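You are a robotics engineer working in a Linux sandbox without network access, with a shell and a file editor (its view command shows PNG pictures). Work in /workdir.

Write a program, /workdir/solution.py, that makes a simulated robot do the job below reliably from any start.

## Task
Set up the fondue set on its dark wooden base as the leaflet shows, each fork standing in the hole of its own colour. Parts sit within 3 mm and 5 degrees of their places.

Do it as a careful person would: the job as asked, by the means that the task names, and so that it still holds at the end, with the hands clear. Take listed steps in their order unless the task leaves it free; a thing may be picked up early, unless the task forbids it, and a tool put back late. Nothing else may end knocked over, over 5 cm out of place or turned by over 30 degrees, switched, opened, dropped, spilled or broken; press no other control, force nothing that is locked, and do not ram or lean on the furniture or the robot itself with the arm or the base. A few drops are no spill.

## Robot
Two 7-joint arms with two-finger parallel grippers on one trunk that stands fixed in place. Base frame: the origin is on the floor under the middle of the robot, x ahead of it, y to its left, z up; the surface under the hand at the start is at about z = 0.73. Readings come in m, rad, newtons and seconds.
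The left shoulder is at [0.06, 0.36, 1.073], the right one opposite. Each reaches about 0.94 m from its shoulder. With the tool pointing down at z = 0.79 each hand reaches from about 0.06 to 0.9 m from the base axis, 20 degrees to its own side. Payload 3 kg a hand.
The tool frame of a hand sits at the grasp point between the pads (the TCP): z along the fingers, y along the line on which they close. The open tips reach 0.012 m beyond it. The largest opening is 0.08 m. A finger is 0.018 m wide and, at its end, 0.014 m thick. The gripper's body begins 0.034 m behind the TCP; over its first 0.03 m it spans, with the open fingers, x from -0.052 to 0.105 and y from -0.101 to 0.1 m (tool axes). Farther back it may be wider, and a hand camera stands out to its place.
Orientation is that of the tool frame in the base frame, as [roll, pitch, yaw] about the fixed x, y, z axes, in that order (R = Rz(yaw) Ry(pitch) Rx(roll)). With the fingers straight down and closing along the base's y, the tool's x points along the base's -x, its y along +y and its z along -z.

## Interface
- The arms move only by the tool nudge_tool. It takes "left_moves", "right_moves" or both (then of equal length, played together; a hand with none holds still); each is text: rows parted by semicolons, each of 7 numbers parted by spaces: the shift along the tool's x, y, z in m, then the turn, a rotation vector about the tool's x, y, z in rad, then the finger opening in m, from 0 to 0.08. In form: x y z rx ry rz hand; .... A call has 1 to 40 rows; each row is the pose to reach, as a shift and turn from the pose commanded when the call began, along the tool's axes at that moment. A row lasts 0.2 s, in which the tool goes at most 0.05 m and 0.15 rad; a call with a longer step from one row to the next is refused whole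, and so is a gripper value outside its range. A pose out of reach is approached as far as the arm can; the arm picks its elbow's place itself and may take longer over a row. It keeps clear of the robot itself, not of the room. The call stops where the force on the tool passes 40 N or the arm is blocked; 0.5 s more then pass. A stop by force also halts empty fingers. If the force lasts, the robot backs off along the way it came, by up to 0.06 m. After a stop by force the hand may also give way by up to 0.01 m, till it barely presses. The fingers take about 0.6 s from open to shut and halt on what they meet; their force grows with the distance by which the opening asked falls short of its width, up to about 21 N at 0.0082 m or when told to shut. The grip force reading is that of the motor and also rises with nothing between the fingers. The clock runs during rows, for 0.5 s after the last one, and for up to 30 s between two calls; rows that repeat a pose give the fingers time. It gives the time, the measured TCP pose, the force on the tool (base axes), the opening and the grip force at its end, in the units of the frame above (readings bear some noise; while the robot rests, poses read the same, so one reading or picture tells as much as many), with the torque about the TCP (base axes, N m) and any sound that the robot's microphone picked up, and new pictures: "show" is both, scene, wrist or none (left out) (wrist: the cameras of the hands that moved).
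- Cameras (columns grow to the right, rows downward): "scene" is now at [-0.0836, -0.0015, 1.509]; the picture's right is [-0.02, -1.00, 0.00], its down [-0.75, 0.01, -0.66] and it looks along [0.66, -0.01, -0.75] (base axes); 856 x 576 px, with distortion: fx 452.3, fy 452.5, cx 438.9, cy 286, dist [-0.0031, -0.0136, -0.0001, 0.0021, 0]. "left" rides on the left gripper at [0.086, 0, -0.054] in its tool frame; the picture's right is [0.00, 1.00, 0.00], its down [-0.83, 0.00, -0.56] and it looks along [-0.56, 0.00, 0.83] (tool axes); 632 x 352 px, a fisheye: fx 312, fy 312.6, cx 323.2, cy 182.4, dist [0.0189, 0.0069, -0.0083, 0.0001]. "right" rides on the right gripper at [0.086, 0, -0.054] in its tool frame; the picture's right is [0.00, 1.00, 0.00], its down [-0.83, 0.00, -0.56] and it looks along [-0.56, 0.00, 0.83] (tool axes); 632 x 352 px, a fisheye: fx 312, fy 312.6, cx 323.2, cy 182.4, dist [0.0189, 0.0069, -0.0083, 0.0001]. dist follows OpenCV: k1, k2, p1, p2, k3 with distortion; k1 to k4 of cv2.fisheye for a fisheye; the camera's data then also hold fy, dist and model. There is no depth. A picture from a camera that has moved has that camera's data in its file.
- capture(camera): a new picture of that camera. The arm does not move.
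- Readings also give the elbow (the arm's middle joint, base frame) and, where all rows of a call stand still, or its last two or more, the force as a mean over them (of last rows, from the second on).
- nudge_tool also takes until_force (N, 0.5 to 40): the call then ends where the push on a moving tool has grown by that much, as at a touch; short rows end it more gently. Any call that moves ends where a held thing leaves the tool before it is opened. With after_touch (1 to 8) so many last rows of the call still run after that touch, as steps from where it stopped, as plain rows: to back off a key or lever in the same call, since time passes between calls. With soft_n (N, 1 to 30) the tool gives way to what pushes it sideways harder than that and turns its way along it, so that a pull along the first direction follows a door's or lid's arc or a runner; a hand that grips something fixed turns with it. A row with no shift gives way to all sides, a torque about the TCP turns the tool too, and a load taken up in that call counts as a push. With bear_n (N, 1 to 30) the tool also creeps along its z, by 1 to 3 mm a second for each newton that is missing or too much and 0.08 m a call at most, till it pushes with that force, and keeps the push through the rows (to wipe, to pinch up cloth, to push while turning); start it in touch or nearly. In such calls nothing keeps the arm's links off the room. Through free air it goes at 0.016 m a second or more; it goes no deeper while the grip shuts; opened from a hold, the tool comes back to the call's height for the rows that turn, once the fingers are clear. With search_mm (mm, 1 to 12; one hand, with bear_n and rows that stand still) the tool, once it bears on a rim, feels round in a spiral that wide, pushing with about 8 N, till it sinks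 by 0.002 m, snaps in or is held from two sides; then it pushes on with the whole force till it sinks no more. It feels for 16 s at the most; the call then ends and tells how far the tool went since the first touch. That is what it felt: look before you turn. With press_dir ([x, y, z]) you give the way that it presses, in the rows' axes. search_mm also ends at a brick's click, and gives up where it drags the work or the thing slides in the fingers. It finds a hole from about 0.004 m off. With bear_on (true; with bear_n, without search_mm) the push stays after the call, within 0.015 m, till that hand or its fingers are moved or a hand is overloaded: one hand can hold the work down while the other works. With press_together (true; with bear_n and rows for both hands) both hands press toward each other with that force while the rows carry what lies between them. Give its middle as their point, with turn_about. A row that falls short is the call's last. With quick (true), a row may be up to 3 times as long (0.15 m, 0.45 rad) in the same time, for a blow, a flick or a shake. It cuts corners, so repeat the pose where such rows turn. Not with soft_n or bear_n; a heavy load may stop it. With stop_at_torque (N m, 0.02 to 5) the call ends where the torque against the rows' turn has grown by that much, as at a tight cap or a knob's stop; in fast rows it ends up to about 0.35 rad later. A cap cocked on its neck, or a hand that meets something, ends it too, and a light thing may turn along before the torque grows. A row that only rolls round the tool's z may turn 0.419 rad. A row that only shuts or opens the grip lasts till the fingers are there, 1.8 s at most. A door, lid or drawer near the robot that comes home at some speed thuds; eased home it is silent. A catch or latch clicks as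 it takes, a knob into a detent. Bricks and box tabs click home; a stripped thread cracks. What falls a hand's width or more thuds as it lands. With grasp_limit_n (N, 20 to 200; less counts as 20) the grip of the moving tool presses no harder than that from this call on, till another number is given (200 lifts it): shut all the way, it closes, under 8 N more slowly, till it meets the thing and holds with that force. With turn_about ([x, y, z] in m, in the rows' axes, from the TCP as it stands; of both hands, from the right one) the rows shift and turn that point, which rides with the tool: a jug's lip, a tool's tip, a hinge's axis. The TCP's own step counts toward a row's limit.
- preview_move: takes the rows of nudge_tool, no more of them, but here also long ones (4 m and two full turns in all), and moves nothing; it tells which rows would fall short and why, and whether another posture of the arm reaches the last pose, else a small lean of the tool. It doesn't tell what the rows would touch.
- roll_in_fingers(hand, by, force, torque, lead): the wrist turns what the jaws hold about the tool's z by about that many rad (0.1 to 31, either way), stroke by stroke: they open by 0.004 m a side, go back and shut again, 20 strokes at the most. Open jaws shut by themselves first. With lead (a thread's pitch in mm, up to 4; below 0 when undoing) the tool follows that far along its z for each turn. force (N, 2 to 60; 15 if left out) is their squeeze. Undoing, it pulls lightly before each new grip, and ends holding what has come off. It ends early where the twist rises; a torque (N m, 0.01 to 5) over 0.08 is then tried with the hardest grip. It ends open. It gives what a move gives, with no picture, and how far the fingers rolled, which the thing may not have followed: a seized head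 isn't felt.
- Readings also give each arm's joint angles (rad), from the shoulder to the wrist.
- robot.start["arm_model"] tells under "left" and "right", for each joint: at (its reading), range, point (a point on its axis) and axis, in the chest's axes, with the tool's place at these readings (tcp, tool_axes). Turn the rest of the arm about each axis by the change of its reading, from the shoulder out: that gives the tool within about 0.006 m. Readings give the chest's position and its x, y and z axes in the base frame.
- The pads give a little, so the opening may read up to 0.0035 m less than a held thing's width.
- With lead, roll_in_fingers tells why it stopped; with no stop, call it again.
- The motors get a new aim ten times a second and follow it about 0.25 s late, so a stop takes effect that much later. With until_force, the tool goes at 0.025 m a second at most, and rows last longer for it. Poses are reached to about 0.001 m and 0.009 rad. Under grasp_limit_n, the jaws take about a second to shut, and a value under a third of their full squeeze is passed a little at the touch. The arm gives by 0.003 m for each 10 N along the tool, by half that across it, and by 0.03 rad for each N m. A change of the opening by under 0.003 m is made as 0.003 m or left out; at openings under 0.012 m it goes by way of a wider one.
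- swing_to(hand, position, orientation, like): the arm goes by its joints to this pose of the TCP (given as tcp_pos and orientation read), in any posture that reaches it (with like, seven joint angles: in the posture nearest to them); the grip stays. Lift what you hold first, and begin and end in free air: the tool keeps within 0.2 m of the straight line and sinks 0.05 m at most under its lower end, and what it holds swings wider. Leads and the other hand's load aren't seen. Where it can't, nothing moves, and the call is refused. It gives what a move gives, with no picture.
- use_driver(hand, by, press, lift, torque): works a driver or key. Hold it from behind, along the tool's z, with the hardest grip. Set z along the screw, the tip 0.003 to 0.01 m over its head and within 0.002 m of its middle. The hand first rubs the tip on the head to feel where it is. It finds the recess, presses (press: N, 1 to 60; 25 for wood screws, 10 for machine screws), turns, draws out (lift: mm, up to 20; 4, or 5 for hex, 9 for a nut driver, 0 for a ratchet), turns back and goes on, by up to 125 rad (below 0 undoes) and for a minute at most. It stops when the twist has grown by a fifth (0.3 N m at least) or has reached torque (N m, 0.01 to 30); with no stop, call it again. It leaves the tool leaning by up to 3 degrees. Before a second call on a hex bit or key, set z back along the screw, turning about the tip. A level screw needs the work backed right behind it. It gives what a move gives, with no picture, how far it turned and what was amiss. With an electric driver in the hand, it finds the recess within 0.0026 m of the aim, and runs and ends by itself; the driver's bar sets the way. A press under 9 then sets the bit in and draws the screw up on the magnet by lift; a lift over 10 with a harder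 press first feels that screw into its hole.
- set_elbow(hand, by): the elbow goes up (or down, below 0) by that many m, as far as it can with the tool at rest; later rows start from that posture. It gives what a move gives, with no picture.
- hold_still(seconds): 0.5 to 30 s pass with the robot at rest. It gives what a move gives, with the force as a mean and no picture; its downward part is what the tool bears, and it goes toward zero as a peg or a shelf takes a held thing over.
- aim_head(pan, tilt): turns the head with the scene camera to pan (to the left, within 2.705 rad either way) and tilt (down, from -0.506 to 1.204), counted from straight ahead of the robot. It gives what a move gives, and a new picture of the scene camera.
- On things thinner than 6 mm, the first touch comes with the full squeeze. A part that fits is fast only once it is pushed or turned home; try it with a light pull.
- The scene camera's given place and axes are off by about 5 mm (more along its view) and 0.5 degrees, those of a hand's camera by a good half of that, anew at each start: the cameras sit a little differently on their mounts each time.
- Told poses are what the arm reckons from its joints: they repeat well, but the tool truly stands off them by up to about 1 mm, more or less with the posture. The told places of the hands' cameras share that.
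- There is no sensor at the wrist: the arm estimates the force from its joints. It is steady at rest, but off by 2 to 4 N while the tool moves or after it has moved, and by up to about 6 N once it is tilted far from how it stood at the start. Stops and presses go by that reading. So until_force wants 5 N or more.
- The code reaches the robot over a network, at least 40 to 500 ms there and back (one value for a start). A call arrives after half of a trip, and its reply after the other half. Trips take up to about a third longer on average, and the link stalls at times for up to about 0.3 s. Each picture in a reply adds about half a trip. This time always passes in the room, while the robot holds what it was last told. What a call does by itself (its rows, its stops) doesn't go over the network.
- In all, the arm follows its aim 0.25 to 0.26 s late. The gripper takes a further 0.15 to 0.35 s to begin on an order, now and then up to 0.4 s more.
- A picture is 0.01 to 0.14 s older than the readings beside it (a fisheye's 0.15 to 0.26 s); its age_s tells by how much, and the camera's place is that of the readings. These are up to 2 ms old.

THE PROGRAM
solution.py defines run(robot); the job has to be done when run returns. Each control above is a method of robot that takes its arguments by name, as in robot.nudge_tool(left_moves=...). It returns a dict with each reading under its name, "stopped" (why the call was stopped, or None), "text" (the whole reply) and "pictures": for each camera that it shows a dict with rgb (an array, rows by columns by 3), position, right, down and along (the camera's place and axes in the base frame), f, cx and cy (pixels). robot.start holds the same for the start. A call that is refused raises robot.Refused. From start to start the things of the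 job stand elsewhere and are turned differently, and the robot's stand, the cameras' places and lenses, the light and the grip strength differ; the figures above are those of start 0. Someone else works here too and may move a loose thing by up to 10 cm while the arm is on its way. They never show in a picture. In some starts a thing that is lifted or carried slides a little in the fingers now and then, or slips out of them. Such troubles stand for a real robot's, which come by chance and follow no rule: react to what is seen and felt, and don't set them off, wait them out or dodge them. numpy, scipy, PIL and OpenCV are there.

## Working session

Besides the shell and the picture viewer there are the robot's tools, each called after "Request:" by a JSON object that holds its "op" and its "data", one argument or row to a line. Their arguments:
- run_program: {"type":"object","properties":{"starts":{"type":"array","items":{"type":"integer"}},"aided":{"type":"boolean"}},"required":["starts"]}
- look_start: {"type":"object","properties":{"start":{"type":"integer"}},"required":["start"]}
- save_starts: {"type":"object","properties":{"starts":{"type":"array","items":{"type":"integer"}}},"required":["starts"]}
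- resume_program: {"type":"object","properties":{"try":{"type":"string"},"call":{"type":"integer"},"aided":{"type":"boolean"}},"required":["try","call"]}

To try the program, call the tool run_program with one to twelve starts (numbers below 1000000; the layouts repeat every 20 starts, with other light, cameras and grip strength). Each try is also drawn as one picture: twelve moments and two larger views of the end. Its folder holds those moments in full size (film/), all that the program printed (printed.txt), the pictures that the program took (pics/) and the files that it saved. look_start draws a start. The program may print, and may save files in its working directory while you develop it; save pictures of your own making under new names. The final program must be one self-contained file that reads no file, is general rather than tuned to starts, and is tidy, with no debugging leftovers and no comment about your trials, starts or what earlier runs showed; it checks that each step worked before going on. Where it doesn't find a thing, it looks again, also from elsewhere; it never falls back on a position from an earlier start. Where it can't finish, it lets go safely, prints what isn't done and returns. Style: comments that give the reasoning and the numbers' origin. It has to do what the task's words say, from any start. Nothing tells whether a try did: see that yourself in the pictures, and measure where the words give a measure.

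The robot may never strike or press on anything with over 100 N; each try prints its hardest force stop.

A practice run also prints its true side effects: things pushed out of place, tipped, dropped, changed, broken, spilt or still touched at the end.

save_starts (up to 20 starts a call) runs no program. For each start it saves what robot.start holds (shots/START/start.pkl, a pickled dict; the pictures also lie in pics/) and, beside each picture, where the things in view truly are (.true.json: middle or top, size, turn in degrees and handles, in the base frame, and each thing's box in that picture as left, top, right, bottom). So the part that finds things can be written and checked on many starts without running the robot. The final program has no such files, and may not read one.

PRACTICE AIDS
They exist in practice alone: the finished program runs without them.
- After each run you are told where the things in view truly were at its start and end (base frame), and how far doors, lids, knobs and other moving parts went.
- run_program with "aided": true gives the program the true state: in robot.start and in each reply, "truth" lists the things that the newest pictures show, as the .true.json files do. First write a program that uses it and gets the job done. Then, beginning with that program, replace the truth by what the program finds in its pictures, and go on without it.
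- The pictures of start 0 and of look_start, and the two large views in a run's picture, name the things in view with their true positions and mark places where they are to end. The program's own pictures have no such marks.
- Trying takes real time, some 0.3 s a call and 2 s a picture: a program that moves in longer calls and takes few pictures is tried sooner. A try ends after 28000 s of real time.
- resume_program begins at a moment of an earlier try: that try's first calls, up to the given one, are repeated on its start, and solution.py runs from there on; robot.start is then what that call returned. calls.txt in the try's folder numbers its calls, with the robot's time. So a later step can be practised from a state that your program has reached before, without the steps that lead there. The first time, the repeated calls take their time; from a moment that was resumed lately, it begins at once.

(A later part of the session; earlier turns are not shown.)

```bash
cd /workdir; sed -n 345,432p src/10_core.py; cat src/30_kit.py
```

```text
def match_edges(view, pixels, normals, contrast, reach):
    """Looks for each edge point up to `reach` pixels along its normal. Gives the pixels found
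    and a weight from 0 (nothing there) to 1 (a clear edge)."""
    along = np.column_stack([-normals[:, 1], normals[:, 0]])
    steps = np.arange(-np.ceil(reach) - 1.5, np.ceil(reach) + 1.6, 0.5)
    probes = pixels[:, None] + steps[None, :, None] * normals[:, None]
    profile = np.mean([view.read(probes + s * along[:, None]) for s in (-1, 0, 1)], 0)
    rise, strength = edge_rise(profile[:, :-4], profile[:, 4:], contrast[:, None])
    steps, left, mid, right = steps[3:-3], rise[:, :-2], rise[:, 1:-1], rise[:, 2:]
    peaks = np.where((mid >= left) & (mid > right), np.maximum(strength[:, 1:-1], 0), 0)
    best = np.argmax(np.sqrt(peaks) * np.exp(-0.5 * (steps / reach) ** 2), 1)
    rows = np.arange(len(pixels))
    a, b, c = left[rows, best], mid[rows, best], right[rows, best]
    offset = steps[best] + 0.5 * np.clip(0.5 * (a - c) / (a - 2 * b + c - 1e-9), -0.5, 0.5)
    return pixels + offset[:, None] * normals, np.clip((peaks[rows, best] - 0.04) / 0.12, 0, 1)


class Fit:
    """A fitted pose, the share of its visible edges that were found in place (support), the
    share that was visible, and a merit that also counts against straying from the guess."""

    def __init__(self, pose, support, in_view, oddness):
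        self.pose, self.support, self.in_view = pose, support, in_view
        self.merit = support * min(in_view / 0.3, 1) - 0.004 * oddness


class Guess:
    """A pose and how far it may be off: three shifts and three turns (0 for what is known), in
    the axes and about the origin of `frame`, which is the pose itself if left out."""

    def __init__(self, pose, sigma, frame=None):
        self.frame = frame or pose
        self.relative = self.frame.inv() @ pose
        self.sigma = np.asarray(sigma, float)
        self.free = np.flatnonzero(self.sigma)

    def at(self, x):
        return self.frame.stepped(x) @ self.relative

    def oddness(self, x):
        return np.sum((x[..., self.free] / self.sigma[self.free]) ** 2, -1)


def refine(views, outline, guess, x=None, reaches=(4, 2.5, 2, 1.5)):
    """Moves a model from guess.at(x) until its edges lie on those of the pictures.

    outline(eye) gives the model's edges in its own frame for a camera at `eye` in that frame.
    """
    x = np.zeros(6) if x is None else x.copy()
    free, sigma = guess.free, guess.sigma[guess.free]
    for reach in reaches:
        pose, matches, weights, shares = guess.at(x), [], [], []
        for view in views:
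            edges, normals, share = edges_in_sight(view, outline, pose)
            found, weight = match_edges(view, view.project(pose(edges.points)), normals,
                                        edges.contrast, reach)
            matches.append((view, edges.points, found, normals))
            weights.append(weight)
            shares.append(share)

        def misses(x):
            pose = guess.at(x)
            return np.concatenate([np.sum((view.project(pose(points)) - found) * normals, 1)
                                   for view, points, found, normals in matches])

        weight, miss = np.concatenate(weights), misses(x)
        slopes = np.column_stack([(misses(x + 1e-5 * np.eye(6)[i]) - miss) / 1e-5 for i in free])
        step = np.zeros(len(free))
        for scale in (reach / 2, reach / 3, reach / 4, reach / 4):
            # Neighbouring points share their errors, so each counts as good to one pixel only.
            w = weight / (1 + ((miss + slopes @ step) / scale) ** 2) ** 2
            step = -np.linalg.solve(slopes.T @ (w[:, None] * slopes) + np.diag(sigma ** -2.0),
                                    slopes.T @ (w * miss) + x[free] / sigma ** 2)
        x[free] += step
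    support = np.sum(weight * (np.abs(misses(x)) < 1.0)) / max(len(weight), 1)
    return Fit(guess.at(x), support, max(shares), guess.oddness(x))


def search(views, outline, guess):
    """Like refine, for a guess that may be many pixels off: a population of poses drawn from
    it is bred toward the first view's edges, and its best is refined beside the guess itself."""
    view, random, count, kept = views[0], np.random.default_rng(0), 500, 40
    best = np.zeros((1, 6))
    for round_, gap in enumerate((4, 4, 3, 3, 2, 2, 1.5, 1.5)):
        edges, normals, _ = edges_in_sight(view, outline, guess.at(best[0] * (round_ > 3)))
        some = slice(None, None, len(normals) // 100 + 1)
        if round_:


# ---------------------------------------------------------------------------------------------
# The kit. Sizes were measured in close views and by touch. Each part's frame has its origin in
# the middle of its underside and z along its axis; the base's x runs along its length.
# ---------------------------------------------------------------------------------------------

DECK, BLOCK_TOP, BOARD_THICKNESS = 0.020, 0.045, 0.009
FORK_HOLES = np.array([[x, y, BLOCK_TOP] for x in (-0.127, 0.127) for y in (0.05, 0.0, -0.05)])
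LEG_HOLES = np.array([0.059 * heading(a) + DECK * Z for a in np.radians([90, 210, 330])])
PAINT_RADIUS, FORK_HOLE_RADIUS, LEG_HOLE_RADIUS, RECESS_RADIUS = 0.013, 0.006, 0.0041, 0.029
# Against the wood, brass has less blue for its green, the red enamel less green for its red, and
# paper more blue for its red.
GOLD_INSIDE, RED_INSIDE, PALE_INSIDE = unit([[0, -0.6, 1], [-0.5, 1, 0.3], [0.4, 0, -1]])
FINE = 0.002                    # spacing of the points that fill the height map

# The base lies in a nest of battens on the parts board, which also bears the racks and rails.
BOARD = ((-0.42, -0.093, -BOARD_THICKNESS), (0.42, 0.217, 0.0))
BLOCKS = (((-0.145, -0.075, 0), (-0.109, 0.075, BLOCK_TOP)),
          ((0.109, -0.075, 0), (0.145, 0.075, BLOCK_TOP)))
FORK_RACK = ((0.167, 0.139, 0), (0.413, 0.165, 0.030))
LEG_RACK = ((-0.158, 0.149, 0), (-0.032, 0.175, 0.011))
FIXTURES = Solid(boxes=[
    BOARD, *BLOCKS, FORK_RACK, LEG_RACK, ((-0.145, -0.075, 0), (0.145, 0.075, DECK)),
    ((-0.155, -0.085, 0), (0.155, 0.085, 0.006)),
    ((-0.369, -0.088, 0), (-0.361, 0.052, 0.008)), ((-0.299, -0.088, 0), (-0.291, 0.052, 0.008))])
FIXTURE_SURFACE = FIXTURES.points(FINE)
FORK_SLOTS = np.array([[0.185 + 0.042 * i, 0.152, 0.0] for i in range(6)])
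LEG_SLOTS = np.array([[-0.05 - 0.045 * i, 0.162, 0.003] for i in range(3)])

BASE_MARKS = Edges.join(
    [circle(PAINT_RADIUS, BLOCK_TOP, BRIGHT_INSIDE, 24, hole) for hole in FORK_HOLES]
    + [circle(FORK_HOLE_RADIUS, BLOCK_TOP, DARK_INSIDE, 16, hole) for hole in FORK_HOLES]
    + [circle(LEG_HOLE_RADIUS, DECK, DARK_INSIDE, 16, hole) for hole in LEG_HOLES])


def base_marks(eye):
    """The paint rings and holes, which give the base's pose finely from close by."""
    return BASE_MARKS


def base_outline(eye):
    """What shows of the base and its board from afar; it tells their two ends apart."""
    return Edges.join([BASE_MARKS, box_outline(*BOARD, eye, ANY, 0.02)]
                      + [box_outline(*block, eye, DARK_INSIDE, 0.01) for block in BLOCKS])


# The leaflet is a sheet that leans back on two ribs and a foot plate; y points to its reader.
LEAFLET_HALF, LEAFLET_DEPTH, LEAFLET_HEIGHT, LEAFLET_RIDGE = 0.21, 0.0965, 0.265, -0.0575
LEAFLET = Solid(boxes=[
    ((-LEAFLET_HALF, np.interp(z, (0, LEAFLET_HEIGHT), (-LEAFLET_DEPTH, LEAFLET_RIDGE - 0.004)), z),
     (LEAFLET_HALF, np.interp(z, (0, LEAFLET_HEIGHT), (LEAFLET_DEPTH, LEAFLET_RIDGE)),
      z + LEAFLET_HEIGHT / 20)) for z in np.arange(20) * LEAFLET_HEIGHT / 20])
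LEAFLET_SURFACE = LEAFLET.points(FINE)


def leaflet_outline(eye):
    """The sheet's top and sides, and its foot (from the front) or the plate's (from behind)."""
    top, front, back = (np.array([0, y, z]) for y, z in (
        (LEAFLET_RIDGE, LEAFLET_HEIGHT), (LEAFLET_DEPTH, 0), (-LEAFLET_DEPTH, 0.002)))
    side, from_behind = LEAFLET_HALF * X, eye[1] < 0
    foot = back if from_behind else front
    pieces = [line(top - side, top + side, Z, PALE_INSIDE, 40),
              line(foot - side, foot + side, -Z, PALE_INSIDE, 40)]
    for end in (side, -side):
        pieces.append(line(top + end, front + end, end, PALE_INSIDE, 20))
        pieces.append(line(back + end, front + end, end, PALE_INSIDE, 12 * from_behind))
    return Edges.join(pieces)


GREY = (0.6, 1.5)               # blue over red of a colourless thing in any light; wood has 0.5

AIMED_MISFIT = 0.67             # a third of the job's tolerance is kept in hand for errors of sight


def tint_of(colour):
    """A colour's hue, as the direction in which it departs from grey."""
    return unit(colour - np.mean(colour))


class Part(Solid):
    """One part of the set: its shape, its look and how it is held. Its seat and its likeliest
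    pose are in the base's frame; it has no pose while it is held or before it is first found."""

    shape = ()                  # tubes, and boxes if any
    circles = ()                # (radius, height) of those that show from afar; a rod has none
    patch = ()                  # (radius, height) of circles on which its colour is read
    blueness = (0.0, np.inf)    # the range of its blue as a share of its red
    stands_at = 0.0             # how far over the board it is laid out
    period = 0.0                # the turn after which it looks and fits the same; 0 if round
    grip_radius = 0.0           # where the TCP stands: 0 on the axis, else astride a wall
    grip_height = 0.0
    grip_width = 0.0
    opening = FULL_OPENING
    most_lean = np.radians(45)
    over_flange = False         # whether the finger tips stand just above a part of it
    sink = 0.0                  # how far it goes into what holds it
    sockets = ()                # for a rod, the places where it can stand

    def __init__(self, pose=None):
        super().__init__(*self.shape)
        self.name = type(self).__name__.lower()
        self.surface, self.skin = self.points(FINE), self.points(0.008)
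        self.height, self.radius = self.surface[:, 2].max(), self.tubes[:, 1].max()
        self.middle = self.height / 2 * Z
        self.patch_points = np.concatenate([ring_points(r, z, 24) for r, z in self.patch])
        self.pose, self.lost = pose, pose is None
        self.in_hand = None                     # while it is held: its pose in the tool frame
        self.seat, self.rests_on = None, []
        self.tries, self.allowed = 0, AIMED_MISFIT

    # Its look

    def edges(self, eye):
        """The edges of its body, for a camera at `eye`."""
        raise NotImplementedError

    def marks(self, eye):
        """Further edges, which tell how a round body is turned."""
        return []

    def unhidden(self, pieces, eye):
        edges = Edges.join(pieces)
        return edges.only(~self.hides(edges.points, eye))

    def outline(self, eye):
        return self.unhidden(self.edges(eye) + self.marks(eye), eye)

    def marks_found(self, view, pose):
        """How many points of its marks lie on edges of the picture, and how many are in sight."""
        edges, normals, _ = edges_in_sight(view, lambda eye: self.unhidden(self.marks(eye), eye), pose)
        pixels = view.project(pose(edges.points))
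        found, weight = match_edges(view, pixels, normals, edges.contrast, 2)
        return np.sum(weight * (np.abs(np.sum((found - pixels) * normals, 1)) < 1.6)), len(weight)

    def colour_in(self, view, pose):
        colours = view.colours(pose(self.patch_points))
        return np.median(colours, 0) + 1 if len(colours) else None

    def has_colour(self, colour):
        return self.blueness[0] < colour[2] / colour[0] < self.blueness[1]

    def shows(self, view, fit):
        """Whether a fit is one of this part, by its edges and by its colour."""
        colour = self.colour_in(view, fit.pose)
        return fit.support > 0.45 and fit.in_view > 0.25 and (colour is None or self.has_colour(colour))

    # Its grips

    def grips(self):
        """Tool poses in the part's frame; turned about the part's axis they give all others."""
        grips = []
        for lean in np.radians(np.arange(-45, 46, 7.5)):
            # A leaning finger's corner reaches lower than its tip.
            rise = (0.009 * abs(np.sin(lean)) + 0.012 * (np.cos(lean) - 1)) * self.over_flange
            grips += [Pose((0, y, self.grip_height + rise), tool_turn(0, lean))
                      for y in {self.grip_radius, -self.grip_radius}
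                      if abs(lean) < self.most_lean + 1e-6]
        return grips

    def can_grip(self, p, R):
        return np.ones(p.shape[:-1], bool)

    # Its seat

    @property
    def aim(self):
        """The seat, moved most of the way to where the parts under it were seen to stand."""
        offsets = [below.pose.p - below.seat.p for below in self.rests_on]
        return self.seat.shifted(0.7 * np.mean(offsets, 0) * (1, 1, 0)) if offsets else self.seat

    @property
    def misfit(self):
        """How far from its seat it was last seen, as a share of the job's 3 mm and 5 degrees."""
        if self.lost or self.pose is None or self.seat is None:
            return np.inf
        off = self.seat.inv() @ self.pose
        turn = wrap(off.yaw, self.period) if self.period else 0
        return max(np.linalg.norm(off(self.middle) - self.middle) / 0.003,
                   np.hypot(off.tilt, turn) / np.radians(5))


class Cup(Part):
    shape = ([(0.025, 0.028, 0.0, 0.036), (0.0, 0.025, 0.0, 0.003)],)
    circles = ((0.025, 0.036), (0.028, 0.036))
    patch, blueness = ((0.008, 0.0355), (0.016, 0.0355)), GREY
    grip_height, grip_width, opening, sink = 0.027, 0.056, 0.076, 0.0105

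    def edges(self, eye):
        # The polished wall mirrors the wood around it; only the bright lip stands out.
        return [circle(0.025, 0.0356, DARK_INSIDE, 64), circle(0.028, 0.0349, BRIGHT_INSIDE, 64)]


class Crown(Part):
    shape = ([(0.0, 0.024, 0.0, 0.006), (0.0, 0.029, 0.006, 0.010), (0.0105, 0.0145, 0.010, 0.024)],)
    circles = ((0.029, 0.009), (0.0105, 0.024))
    patch, blueness = ((0.017, 0.010), (0.026, 0.010)), (0.0, 0.72)
    period = np.pi / 6
    grip_height, grip_width, opening, sink = 0.0245, 0.029, 0.052, 0.006
    most_lean, over_flange = np.radians(30), True
    DOTS = Edges.join([circle(0.0025, 0.010, DARK_INSIDE, 8, 0.022 * heading(a))
                       for a in np.radians(np.arange(0, 360, 30))])

    def edges(self, eye):
        return [rim(0.0288, 0.009, 1, 1, eye, GOLD_INSIDE), rim(0.0288, 0.0067, 1, -1, eye, GOLD_INSIDE),
                circle(0.01075, 0.0235, DARK_INSIDE, 32)]

    def marks(self, eye):
        return [self.DOTS]


class Leg(Part):
    shape = ([(0.0, 0.00375, 0.0, 0.087), (0.0, 0.0073, 0.008, 0.079)],)
    patch = ((0.0073, 0.03), (0.0073, 0.055))
    grip_height, grip_width, opening, sink = 0.060, 0.0146, 0.030, 0.008
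    sockets = (*LEG_SLOTS, *(LEG_HOLES - sink * Z))

    def edges(self, eye):
        return [flanks(0.0073, 0.010, 0.077, eye, DARK_INSIDE, 24),
                rim(0.0073, 0.008, 1, -1, eye, DARK_INSIDE, count=32),
                rim(0.0073, 0.079, 1, 1, eye, DARK_INSIDE, ANY, count=32)]


class Ring(Part):
    shape = ([(0.047, 0.071, 0.0, 0.009)],)
    circles = ((0.071, 0.006), (0.047, 0.006))
    patch, blueness = ((0.052, 0.009), (0.066, 0.009)), GREY
    stands_at = 0.008
    period = 2 * np.pi / 3
    grip_radius, grip_height, grip_width, opening, sink = 0.059, 0.009, 0.0245, 0.044, 0.0095
    most_lean = np.radians(22.5)
    HOLES = Edges.join([circle(0.0045, 0.009, ANY, 20, hole) for hole in LEG_HOLES])

    def edges(self, eye):
        return [rim(r, z, wall, face, eye, DARK_INSIDE, count=72)
                for r, wall in ((0.071, 1), (0.047, -1))
                for z, face in ((0.0086, 1), (0.0005, -1))]

    def marks(self, eye):
        return [self.HOLES]

    def can_grip(self, p, R):
        """Between the holes, so that the pins come up clear of the fingers."""
        return np.linalg.norm(p[..., None, :2] - LEG_HOLES[:, :2], axis=-1).min(-1) > 0.02


class Pot(Part):
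    shape = ([(0.0712, 0.0745, 0.024, 0.079), (0.0, 0.069, 0.013, 0.024), (0.0, 0.046, 0.0, 0.013)],
             [((-0.019, 0.070, 0.058), (0.019, 0.091, 0.0652)),
              ((-0.019, -0.091, 0.058), (0.019, -0.070, 0.0652))])
    circles = ((0.071, 0.079), (0.0745, 0.079))
    patch, blueness = ((0.04, 0.079), (0.06, 0.079)), GREY
    period = np.pi
    grip_radius, grip_height, grip_width, opening, sink = 0.073, 0.066, 0.004, 0.030, 0.0065
    most_lean = np.radians(22.5)

    def edges(self, eye):
        return [circle(0.071, 0.0778, -RED_INSIDE, 120), fillet(0.0744, 0.0795, 1, 0.0024, eye, count=120),
                flanks(0.0744, 0.025, 0.070, eye, count=16),
                fillet(0.0744, 0.009, -1, 0.015, eye, count=120)]

    def marks(self, eye):
        # The boxes above are the handles' cores; their skins lie 1 mm further out, rounded.
        handles = Edges.join([box_outline(low - 0.001, high + 0.001, eye, ANY, 0.0015, 0.0042)
                              for low, high in self.boxes])
        return [handles.only(np.abs(handles.points[:, 1]) > 0.078)]

    def can_grip(self, p, R):
        """Beside a handle, and with the camera on that side, so that it sees the handle."""
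        beside = np.abs(p[..., 0])
        return (beside > 0.034) & (beside < 0.064) & (R[..., 0, 0] * p[..., 0] < 0)


class Collar(Part):
    shape = ([(0.040, 0.070, 0.0, 0.005), (0.040, 0.076, 0.005, 0.008), (0.040, 0.043, 0.008, 0.024)],)
    circles = ((0.076, 0.007), (0.040, 0.024))
    patch, blueness = ((0.055, 0.008), (0.069, 0.008)), GREY
    grip_radius, grip_height, grip_width, opening, sink = 0.0415, 0.0225, 0.004, 0.026, 0.0065
    most_lean, over_flange = np.radians(22.5), True

    def edges(self, eye):
        return [rim(0.076, 0.008, 1, 1, eye, count=96), rim(0.076, 0.006, 1, -1, eye, count=96),
                rim(0.043, 0.0235, 1, 1, eye, crease=ANY), circle(0.0399, 0.0235)]


class Fork(Part):
    shape = ([(0.0, 0.0052, 0.0, 0.088), (0.0, 0.002, 0.088, 0.165)],
             [((-0.004, -0.0004, 0.165), (0.004, 0.0004, 0.194))])
    patch = ((0.001, 0.045), (0.001, 0.06), (0.001, 0.075))
    period = np.pi
    grip_height, grip_width, opening, sink = 0.175, 0.008, 0.018, 0.035
    sockets = (*FORK_SLOTS, *(FORK_HOLES - sink * Z))
    STEM = Solid(shape[0])
    # The head is a Y of wire. Its two branches show well; the tines are mostly between the pads.
    BRANCHES = [Pose(0.165 * Z, rot(slant * Y)) for slant in (0.29, -0.29)]
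    tint = ANY                  # of its handle, once that has been seen

    def edges(self, eye):
        return [flanks(0.0052, 0.003, 0.085, eye, -self.tint, 16),
                rim(0.0051, 0.0, 1, -1, eye, -self.tint, count=32),
                rim(0.0052, 0.0882, 1, 1, eye, -self.tint, count=32),
                flanks(0.002, 0.1, 0.16, eye, count=10),
                *[flanks(0.0012, 0.005, 0.0095, pose.inv()(eye), count=8).placed(pose)
                  for pose in self.BRANCHES]]

    def unhidden(self, pieces, eye):
        edges = Edges.join(pieces)
        return edges.only(~self.STEM.hides(edges.points, eye))

    def has_colour(self, colour):
        """Its hue must be near that first seen; light and distance move it by up to 30 degrees."""
        return not self.tint.any() or tint_of(colour) @ self.tint > np.cos(np.radians(40))

    def can_grip(self, p, R):
        """Across both tines, which keeps it from turning."""
        return np.abs(R[..., 0, 1]) > 0.999
```

```bash
cd /workdir; cat src/40_table.py src/50_moves.py
```

```text
# ---------------------------------------------------------------------------------------------
# Finding things, and what is known of the table
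# ---------------------------------------------------------------------------------------------

TABLE_LEVEL = 0.73              # as given; the base's fit then tells it more finely
# How far things may stand from where they are expected, as (three shifts, three turns).
BASE_FROM_AFAR = (0.008, 0.008, 0.008, 0.004, 0.004, 0.015)
BASE_FROM_NEAR = (0.002, 0.002, 0.0015, 0.004, 0.004, 0.006)
IN_SOCKET = (0.003, 0.003, 0.001, 0.02, 0.02, 0.03)


def slopes(view, z):
    """The picture redrawn on the height map's cells, as if all that it shows lay at height z:
    for each colour, the slope of its logarithm, as a complex number."""
    pixels = view.project(HeightMap.places(z))
    shade = np.log(view.read(pixels) + 25)
    return (cv2.Sobel(shade, -1, 0, 1) + 1j * cv2.Sobel(shade, -1, 1, 0)) * view.frames(pixels)[..., None]


def peaks(scores, count):
    """The cells of the highest peaks that stand at least 2 cm apart."""
    cells = np.argwhere((scores >= cv2.dilate(scores, np.ones((17, 17)))) & (scores > 0))
    return [tuple(cell) for cell in cells[np.argsort(-scores[tuple(cells.T)])[:count]]]


def cell_place(cell, z):
    return np.append(HeightMap.ORIGIN + np.multiply(cell, HeightMap.CELL), z)


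def roundness(view, circles, level):
    """For each cell, how well the picture's edges run round it on these circles (radius, height
    over `level`)."""
    votes = 0
    for radius, z in circles:
        slope = slopes(view, level + z)
        # Squaring a slope doubles its angle, so it counts the same whichever side is lighter.
        edges = np.sum(slope ** 2, -1) / (np.sum(np.abs(slope) ** 2, -1) + 0.5)
        offsets = grid(*[(radius + 0.008, HeightMap.CELL)] * 2) @ [1, 1j]
        band = np.exp(-0.5 * ((np.abs(offsets) - radius) / 0.002) ** 2)
        ring = band / band.sum() * np.exp(2j * np.angle(offsets))
        votes += (cv2.filter2D(edges.real.astype(np.float32), -1, ring.real)
                  + cv2.filter2D(edges.imag.astype(np.float32), -1, ring.imag))
    return votes


def base_guesses(view):
    """Poses at which six round marks lie like the base's paint rings."""
    level = TABLE_LEVEL + BOARD_THICKNESS
    marks = roundness(view, [(PAINT_RADIUS, BLOCK_TOP), (FORK_HOLE_RADIUS, BLOCK_TOP)], level)
    marks = cv2.dilate(marks, np.ones((3, 3)))
    yaws, scores = np.radians(np.arange(0, 180, 2)), []
    for yaw in yaws:
        steps = np.round(FORK_HOLES @ rot(yaw * Z).T / HeightMap.CELL).astype(int)[:, :2]
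        scores.append(sum(np.roll(marks, -step, (0, 1)) for step in steps))
    scores = np.array(scores)
    return [upright(cell_place(cell, level), yaws[np.argmax(scores[:, cell[0], cell[1]])] + end)
            for cell in peaks(scores.max(0), 3) for end in (0, np.pi)]


def find_base(view):
    """The best fit of base and board anywhere in a picture from afar."""
    return max((search([view], base_outline, Guess(pose, [0.006, 0.006, 0.006, 0, 0, 0.02]))
                for pose in base_guesses(view)), key=lambda fit: fit.support)


def find_leaflet(view, base):
    """The leaflet stands along the side of the board that bears the racks, facing it."""
    side = BOARD[1][1] + LEAFLET_DEPTH + 0.01
    guesses = [Guess(base @ upright((x, side, -BOARD_THICKNESS), np.pi), [0.04, 0.02, 0, 0, 0, 0.05])
               for x in np.linspace(-0.3, 0.3, 7)]
    return max((search([view], leaflet_outline, guess) for guess in guesses),
               key=lambda fit: fit.support * fit.in_view).pose


def fit_round(view, part, pose, shift, tilt):
    """Fits a round part that stands near `pose`. Its turn is sought all round if the picture
    holds the whole of it; else, where one stray edge could pass for its marks, only nearby."""
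    def guess(pose, sigma):
        # The top is what shows best, so a tilt is counted about that.
        return Guess(pose, sigma, pose @ Pose(part.height * Z))

    def evidence(pose):
        found, in_sight = part.marks_found(view, pose)
        return found - 0.5 * in_sight           # up to half of them lie on some edge by chance

    fit = search([view], lambda eye: part.unhidden(part.edges(eye), eye),
                 guess(pose, [shift, shift, 0.004, tilt, tilt, 0]))
    if part.period:
        whole = view.frames(view.project(fit.pose(part.skin))).mean() > 0.9
        span = part.period / 2 if whole else 0.1
        # Steps of 1 mm at its rim, which is two or three pixels in a close view.
        turned = max((fit.pose @ upright((0, 0, 0), turn)
                      for turn in np.arange(-span, span, 0.001 / part.radius)), key=evidence)
        fit = search([view], part.outline, guess(turned, [0.002, 0.002, 0.002, 0.03, 0.03, 0.04]))
    return fit


class Table:
    """The base's pose, and all else relative to it, so that a better look at the base sets the
    rest right as well."""

    def __init__(self, base, leaflet):
        self.base, self.leaflet = base, base.inv() @ leaflet
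        self.parts = []
        self.clutter = np.zeros((0, 3))

    def of(self, kind):
        return [part for part in self.parts if isinstance(part, kind)]

    def standing(self, *but):
        return [part for part in self.parts if part.pose is not None and part not in but]

    def screens(self, but=None):
        """What may hide things from a camera, without the part or the FIXTURES looked at."""
        return ([(self.base, FIXTURES)] * (but is not FIXTURES) + [(self.base @ self.leaflet, LEAFLET)]
                + [(self.base @ part.pose, part) for part in self.standing(but)])

    def heights(self, *but):
        level = self.base.p[2] - BOARD_THICKNESS
        heights = HeightMap(level, HeightMap(level))
        heights.add(self.base(np.concatenate(
            [FIXTURE_SURFACE, self.leaflet(LEAFLET_SURFACE)]
            + [part.pose(part.surface) for part in self.standing(*but)])))
        heights.clutter.add(self.base(self.clutter))
        return heights

    def note_clutter(self, view):
        """Clear edges round the board that no known thing explains are taken as the rims of
        other things, up to 45 mm high. The wood's grain stays under the threshold."""
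        level = self.base.p[2] - BOARD_THICKNESS
        floor = HeightMap.places(level)
        local = self.base.inv()(floor)[..., :2]
        outside = np.max(np.maximum(BOARD[0][:2] - local, local - BOARD[1][:2]), -1)
        bare = (outside > 0) & (outside < 0.25)
        bare[bare] = view.behind(self.screens()).sees(floor[bare])
        bare = cv2.erode(bare.astype(np.uint8), np.ones((9, 9))) > 0
        rims = floor[bare & (np.sum(np.abs(slopes(view, level)) ** 2, -1) > 0.5)]
        sight = view.pose.p - rims
        self.clutter = self.base.inv()(np.concatenate(
            [rims + z * sight / sight[:, 2:] for z in (0.015, 0.03, 0.045)]))

    def is_free(self, part, pose):
        """Whether the middle of a part at this pose would be outside all that is known."""
        middle = pose(part.middle)
        in_leaflet = np.all(np.abs(self.leaflet.inv()(middle)[:2]) < (LEAFLET_HALF, LEAFLET_DEPTH))
        in_base = np.all(np.abs(middle[:2]) < BLOCKS[1][1][:2])
        return not (in_leaflet or in_base or any(
            np.linalg.norm((other.pose.p - middle)[:2]) < max(other.radius, part.radius)
            for other in self.standing(part)))

    def vacant(self, part):
        """The poses in which a rod could stand in a socket that no other part takes up."""
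        return [Pose(socket) for socket in part.sockets
                if all(np.linalg.norm(other.pose.p - socket) > 0.01 for other in self.standing(part))]

    def measure(self, view, part, pose):
        """The fit of a part near a pose in the base's frame, or None if it isn't seen there."""
        view, pose = view.behind(self.screens(part)), self.base @ pose
        if part.circles:
            fit = fit_round(view, part, pose, 0.005, 0.1)
        else:
            fit = search([view], part.outline, Guess(pose, IN_SOCKET))
        if part.circles and part.period and view.arm:
            # The head camera's word on the turn is only a first guess; a hand's must be sure.
            found, in_sight = part.marks_found(view, fit.pose)
            if found < 0.6 * max(in_sight, 16):
                return None
        return fit if part.shows(view, fit) else None

    def find(self, view, part):
        """Searches the whole picture for a part; notes its pose and tells if it is there."""
        poses = [pose for pose in (part.pose,) if pose is not None] + self.vacant(part)
        if part.circles:
            level = self.base.p[2] + part.stands_at
            rounds = [self.base.inv() @ upright(cell_place(cell, level))
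                      for cell in peaks(roundness(view, part.circles, level), 8)]
            poses += [pose for pose in rounds if self.is_free(part, pose)]
        fits = [fit for fit in (self.measure(view, part, pose) for pose in poses) if fit]
        if fits:
            part.pose, part.lost = self.base.inv() @ max(fits, key=lambda fit: fit.support).pose, False
        return bool(fits)


# ---------------------------------------------------------------------------------------------
# Choosing grips, viewpoints and routes
# ---------------------------------------------------------------------------------------------

TURNS = np.radians(np.arange(0, 360, 7.5))
STAND_OFF = 0.07                # from here, over its grip, the camera sees the whole of a part


def stack(poses):
    return np.array([pose.p for pose in poses]), np.array([pose.R for pose in poses])


def stand_off(part, pose, tool):
    """The way out of a grip on a part at `pose`: along the part's axis till the tips are 4 mm
    over its top, then straight up."""
    along = part.height - part.grip_height + 0.016
    clear = tool.shifted(along * pose.axis)
    return clear, clear.shifted((STAND_OFF - along) * Z)


class Grips:
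    """All grips on a part at one pose, by style and by turn about its axis: whether
    they are possible for an arm (score over 0), and how good they are (merit)."""

    def __init__(self, arm, heights, part, pose):
        self.arm, self.part, self.pose = arm, part, pose
        self.local = [[upright((0, 0, 0), turn) @ grip for turn in TURNS] for grip in part.grips()]
        p, R = (np.array(a) for a in zip(*map(stack, self.local)))
        self.allowed = part.can_grip(p, R)
        p, R = pose(p), pose.R @ R
        posture = Posture(arm, p + STAND_OFF * pose.axis, R)
        self.score = np.minimum(arm.score(heights, p, R, part.opening), posture.ease)
        # Best are an upright hand that needs little moving, and fingers clear of clutter.
        tips = carried(fingers(part.opening).points(0.007), p, R)
        amid_clutter = np.mean(tips[..., 2] < heights.clutter.within(0.005)[heights.cells(tips)], -1)
        turn = np.arccos(np.clip((np.sum(R * arm.pose.R, (-1, -2)) - 1) / 2, -1, 1))
        way = np.minimum(np.linalg.norm((p - arm.pose.p)[..., :2], axis=-1), 0.1)
        self.merit = (0.15 * self.score - 0.25 * np.arccos(np.clip(-R[..., 2, 2], -1, 1))
                      - 0.03 * np.abs(posture.roll) - 0.02 * turn - 0.3 * way - np.sqrt(amid_clutter))


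class Transfer:
    """The best way for one arm to take a part from one pose to another with a single grip."""

    def __init__(self, source, target):
        part, self.arm = source.part, source.arm
        turn = TURNS[None, :] - TURNS[:, None]
        fits = np.abs(wrap(turn, part.period)) < 1e-3 if part.period else True
        score = np.minimum(source.score[:, :, None], target.score[:, None, :])
        score = np.where(source.allowed[:, :, None] & fits, score, -1)
        merit = np.where(score > 0, score + source.merit[:, :, None] + target.merit[:, None, :], -9)
        best = style, i, j = np.unravel_index(np.argmax(merit), merit.shape)
        self.score, self.merit = score[best], merit[best]
        self.grip = source.local[style][i]
        self.target = target.pose @ upright((0, 0, 0), turn[i, j])


def plan_transfer(arms, heights, part, source, target, stages):
    """A transfer straight to the target or, where no grip suits both ends well, to that one of
    the `stages` from which the best second one leads there."""
    def grips(pose):
        return [Grips(arm, heights, part, pose) for arm in arms]

    def best(sources, targets):
        return max(map(Transfer, sources, targets), key=lambda transfer: transfer.merit)

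    sources, targets = grips(source), grips(target)
    plan = best(sources, targets)
    # A second handling has its own risk, so it must gain a third of the ample room.
    worth = plan.score + 0.33
    for stage in stages:
        if worth > 0.6:
            break
        stops = grips(stage)
        first = best(sources, stops)
        if first.score > worth:
            second = best(grips(first.target), targets)
            if second.score > worth:
                plan, worth = first, min(first.score, second.score)
    return plan


def plan_viewpoint(arms, heights, target, distance):
    """The arm and tool pose whose camera has a free view of a point from this distance."""
    R = np.array([tool_turn(yaw, lean) for yaw in TURNS[::2] for lean in np.radians([0, 15, 30])])
    along = R @ CAMERA_MOUNT.axis
    p = target - distance * along - R @ CAMERA_MOUNT.p
    sight = target - np.linspace(0.06, distance, 40)[:, None] * along[:, None]
    options = []
    for arm in arms:
        score = np.minimum(arm.score(heights, p, R, FULL_OPENING), heights.gap(sight, 0.01) / 0.01)
        merit = (score - 0.05 * np.abs(Posture(arm, p, R).roll) - 0.3 * along[:, 2]
                 - 0.3 * np.linalg.norm(p - arm.pose.p, axis=1))
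        options += [(merit[i], arm, Pose(p[i], R[i])) for i in np.flatnonzero(score > 0.3)]
    if not options:
        raise Trouble("no hand camera can get a view there")
    return max(options, key=lambda option: option[0])[1:]


def turning(arm, start, goal):
    """The tool's orientation as a function of the share of the way, and the whole angle. The
    lean and the turn about the vertical are blended apart, and the turn goes the way round
    that keeps the last joint within its range."""
    leans, yaws, rolls = [], [], []
    for pose in (start, goal):
        lean, away = swing(-Z, pose.axis), pose.p - arm.shoulder
        leans.append(rotvec(lean))
        yaws.append(Pose(R=lean.T @ pose.R @ DOWN).yaw)
        rolls.append(np.arctan2(away[1], away[0]) - arm.mirror * Posture(arm, pose.p, pose.R).roll)
    lean, turn = leans[1] - leans[0], rolls[1] - rolls[0]
    turn += wrap(yaws[1] - yaws[0] - turn)
    return (lambda t: rot(leans[0] + t * lean) @ rot((yaws[0] + t * turn) * Z) @ DOWN,
            abs(turn) + np.linalg.norm(lean))


def plan_route(arm, heights, goal, load=None):
    """Rows that take the tool up, across and down to `goal`, no higher than the things on the
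    way demand, and round them where that is shorter. `load` is a held part's skin, in the tool
    frame."""
    start = arm.pose
    orientation, angle = turning(arm, start, goal)
    skin = np.concatenate([HAND_SKIN, fingers(arm.width).points(0.01)] + [load] * (load is not None))
    aside = unit(np.cross(Z, goal.p - start.p))
    corners = [(start.p + goal.p) / 2] + [start.p + share * (goal.p - start.p) + offset * aside
                                          for share in (0.05, 0.5, 0.95)
                                          for offset in (-0.2, -0.13, -0.07, 0.07, 0.13, 0.2)]
    routes = []
    for corner in corners:
        way = np.array([start.p, corner, goal.p])
        lengths = np.cumsum([1e-9, *np.linalg.norm(np.diff(way, axis=0), axis=1)])
        t = np.linspace(0, 1, int(max(lengths[-1] / 0.012, angle / 0.06)) + 2)
        p = np.column_stack([np.interp(t * lengths[-1], lengths, c) for c in way.T])
        R = np.array([orientation(share) for share in t])
        body, wrist = carried(skin, p, R), Posture(arm, p, R).skin()
        lack = np.max([below - layer.gap(points, sideways) for layer, points, (sideways, below) in (
            (heights, body, AMPLE_UNDER_WAY), (heights.clutter, body, AMPLE_UNDER_WAY),
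            (heights, wrist, AMPLE_WRIST))], 0)
        # Each point is as high as its neighbours need, and the way rises and falls just once.
        z = np.pad(p[:, 2] + np.maximum(lack, 0), 1, "edge")
        z = np.max([z[:-2], z[1:-1], z[2:]], 0)
        p[:, 2] = np.minimum(np.maximum.accumulate(z), np.maximum.accumulate(z[::-1])[::-1])
        ease = Posture(arm, p, R).ease.min()
        cost = lengths[-1] + 3 * p[:, 2].max() - 0.2 * ease + 5 * (ease < -0.2)
        routes.append((cost, ease, [start, *map(Pose, p, R), goal]))
    _, ease, poses = min(routes, key=lambda route: route[0])
    if ease < -0.3:
        raise Trouble(f"the {arm.side} arm has no way there within its reach")
    # Rows of 25 mm are an easy pace, at which corners are cut by a few mm only.
    return straight(poses, 0.025)
```

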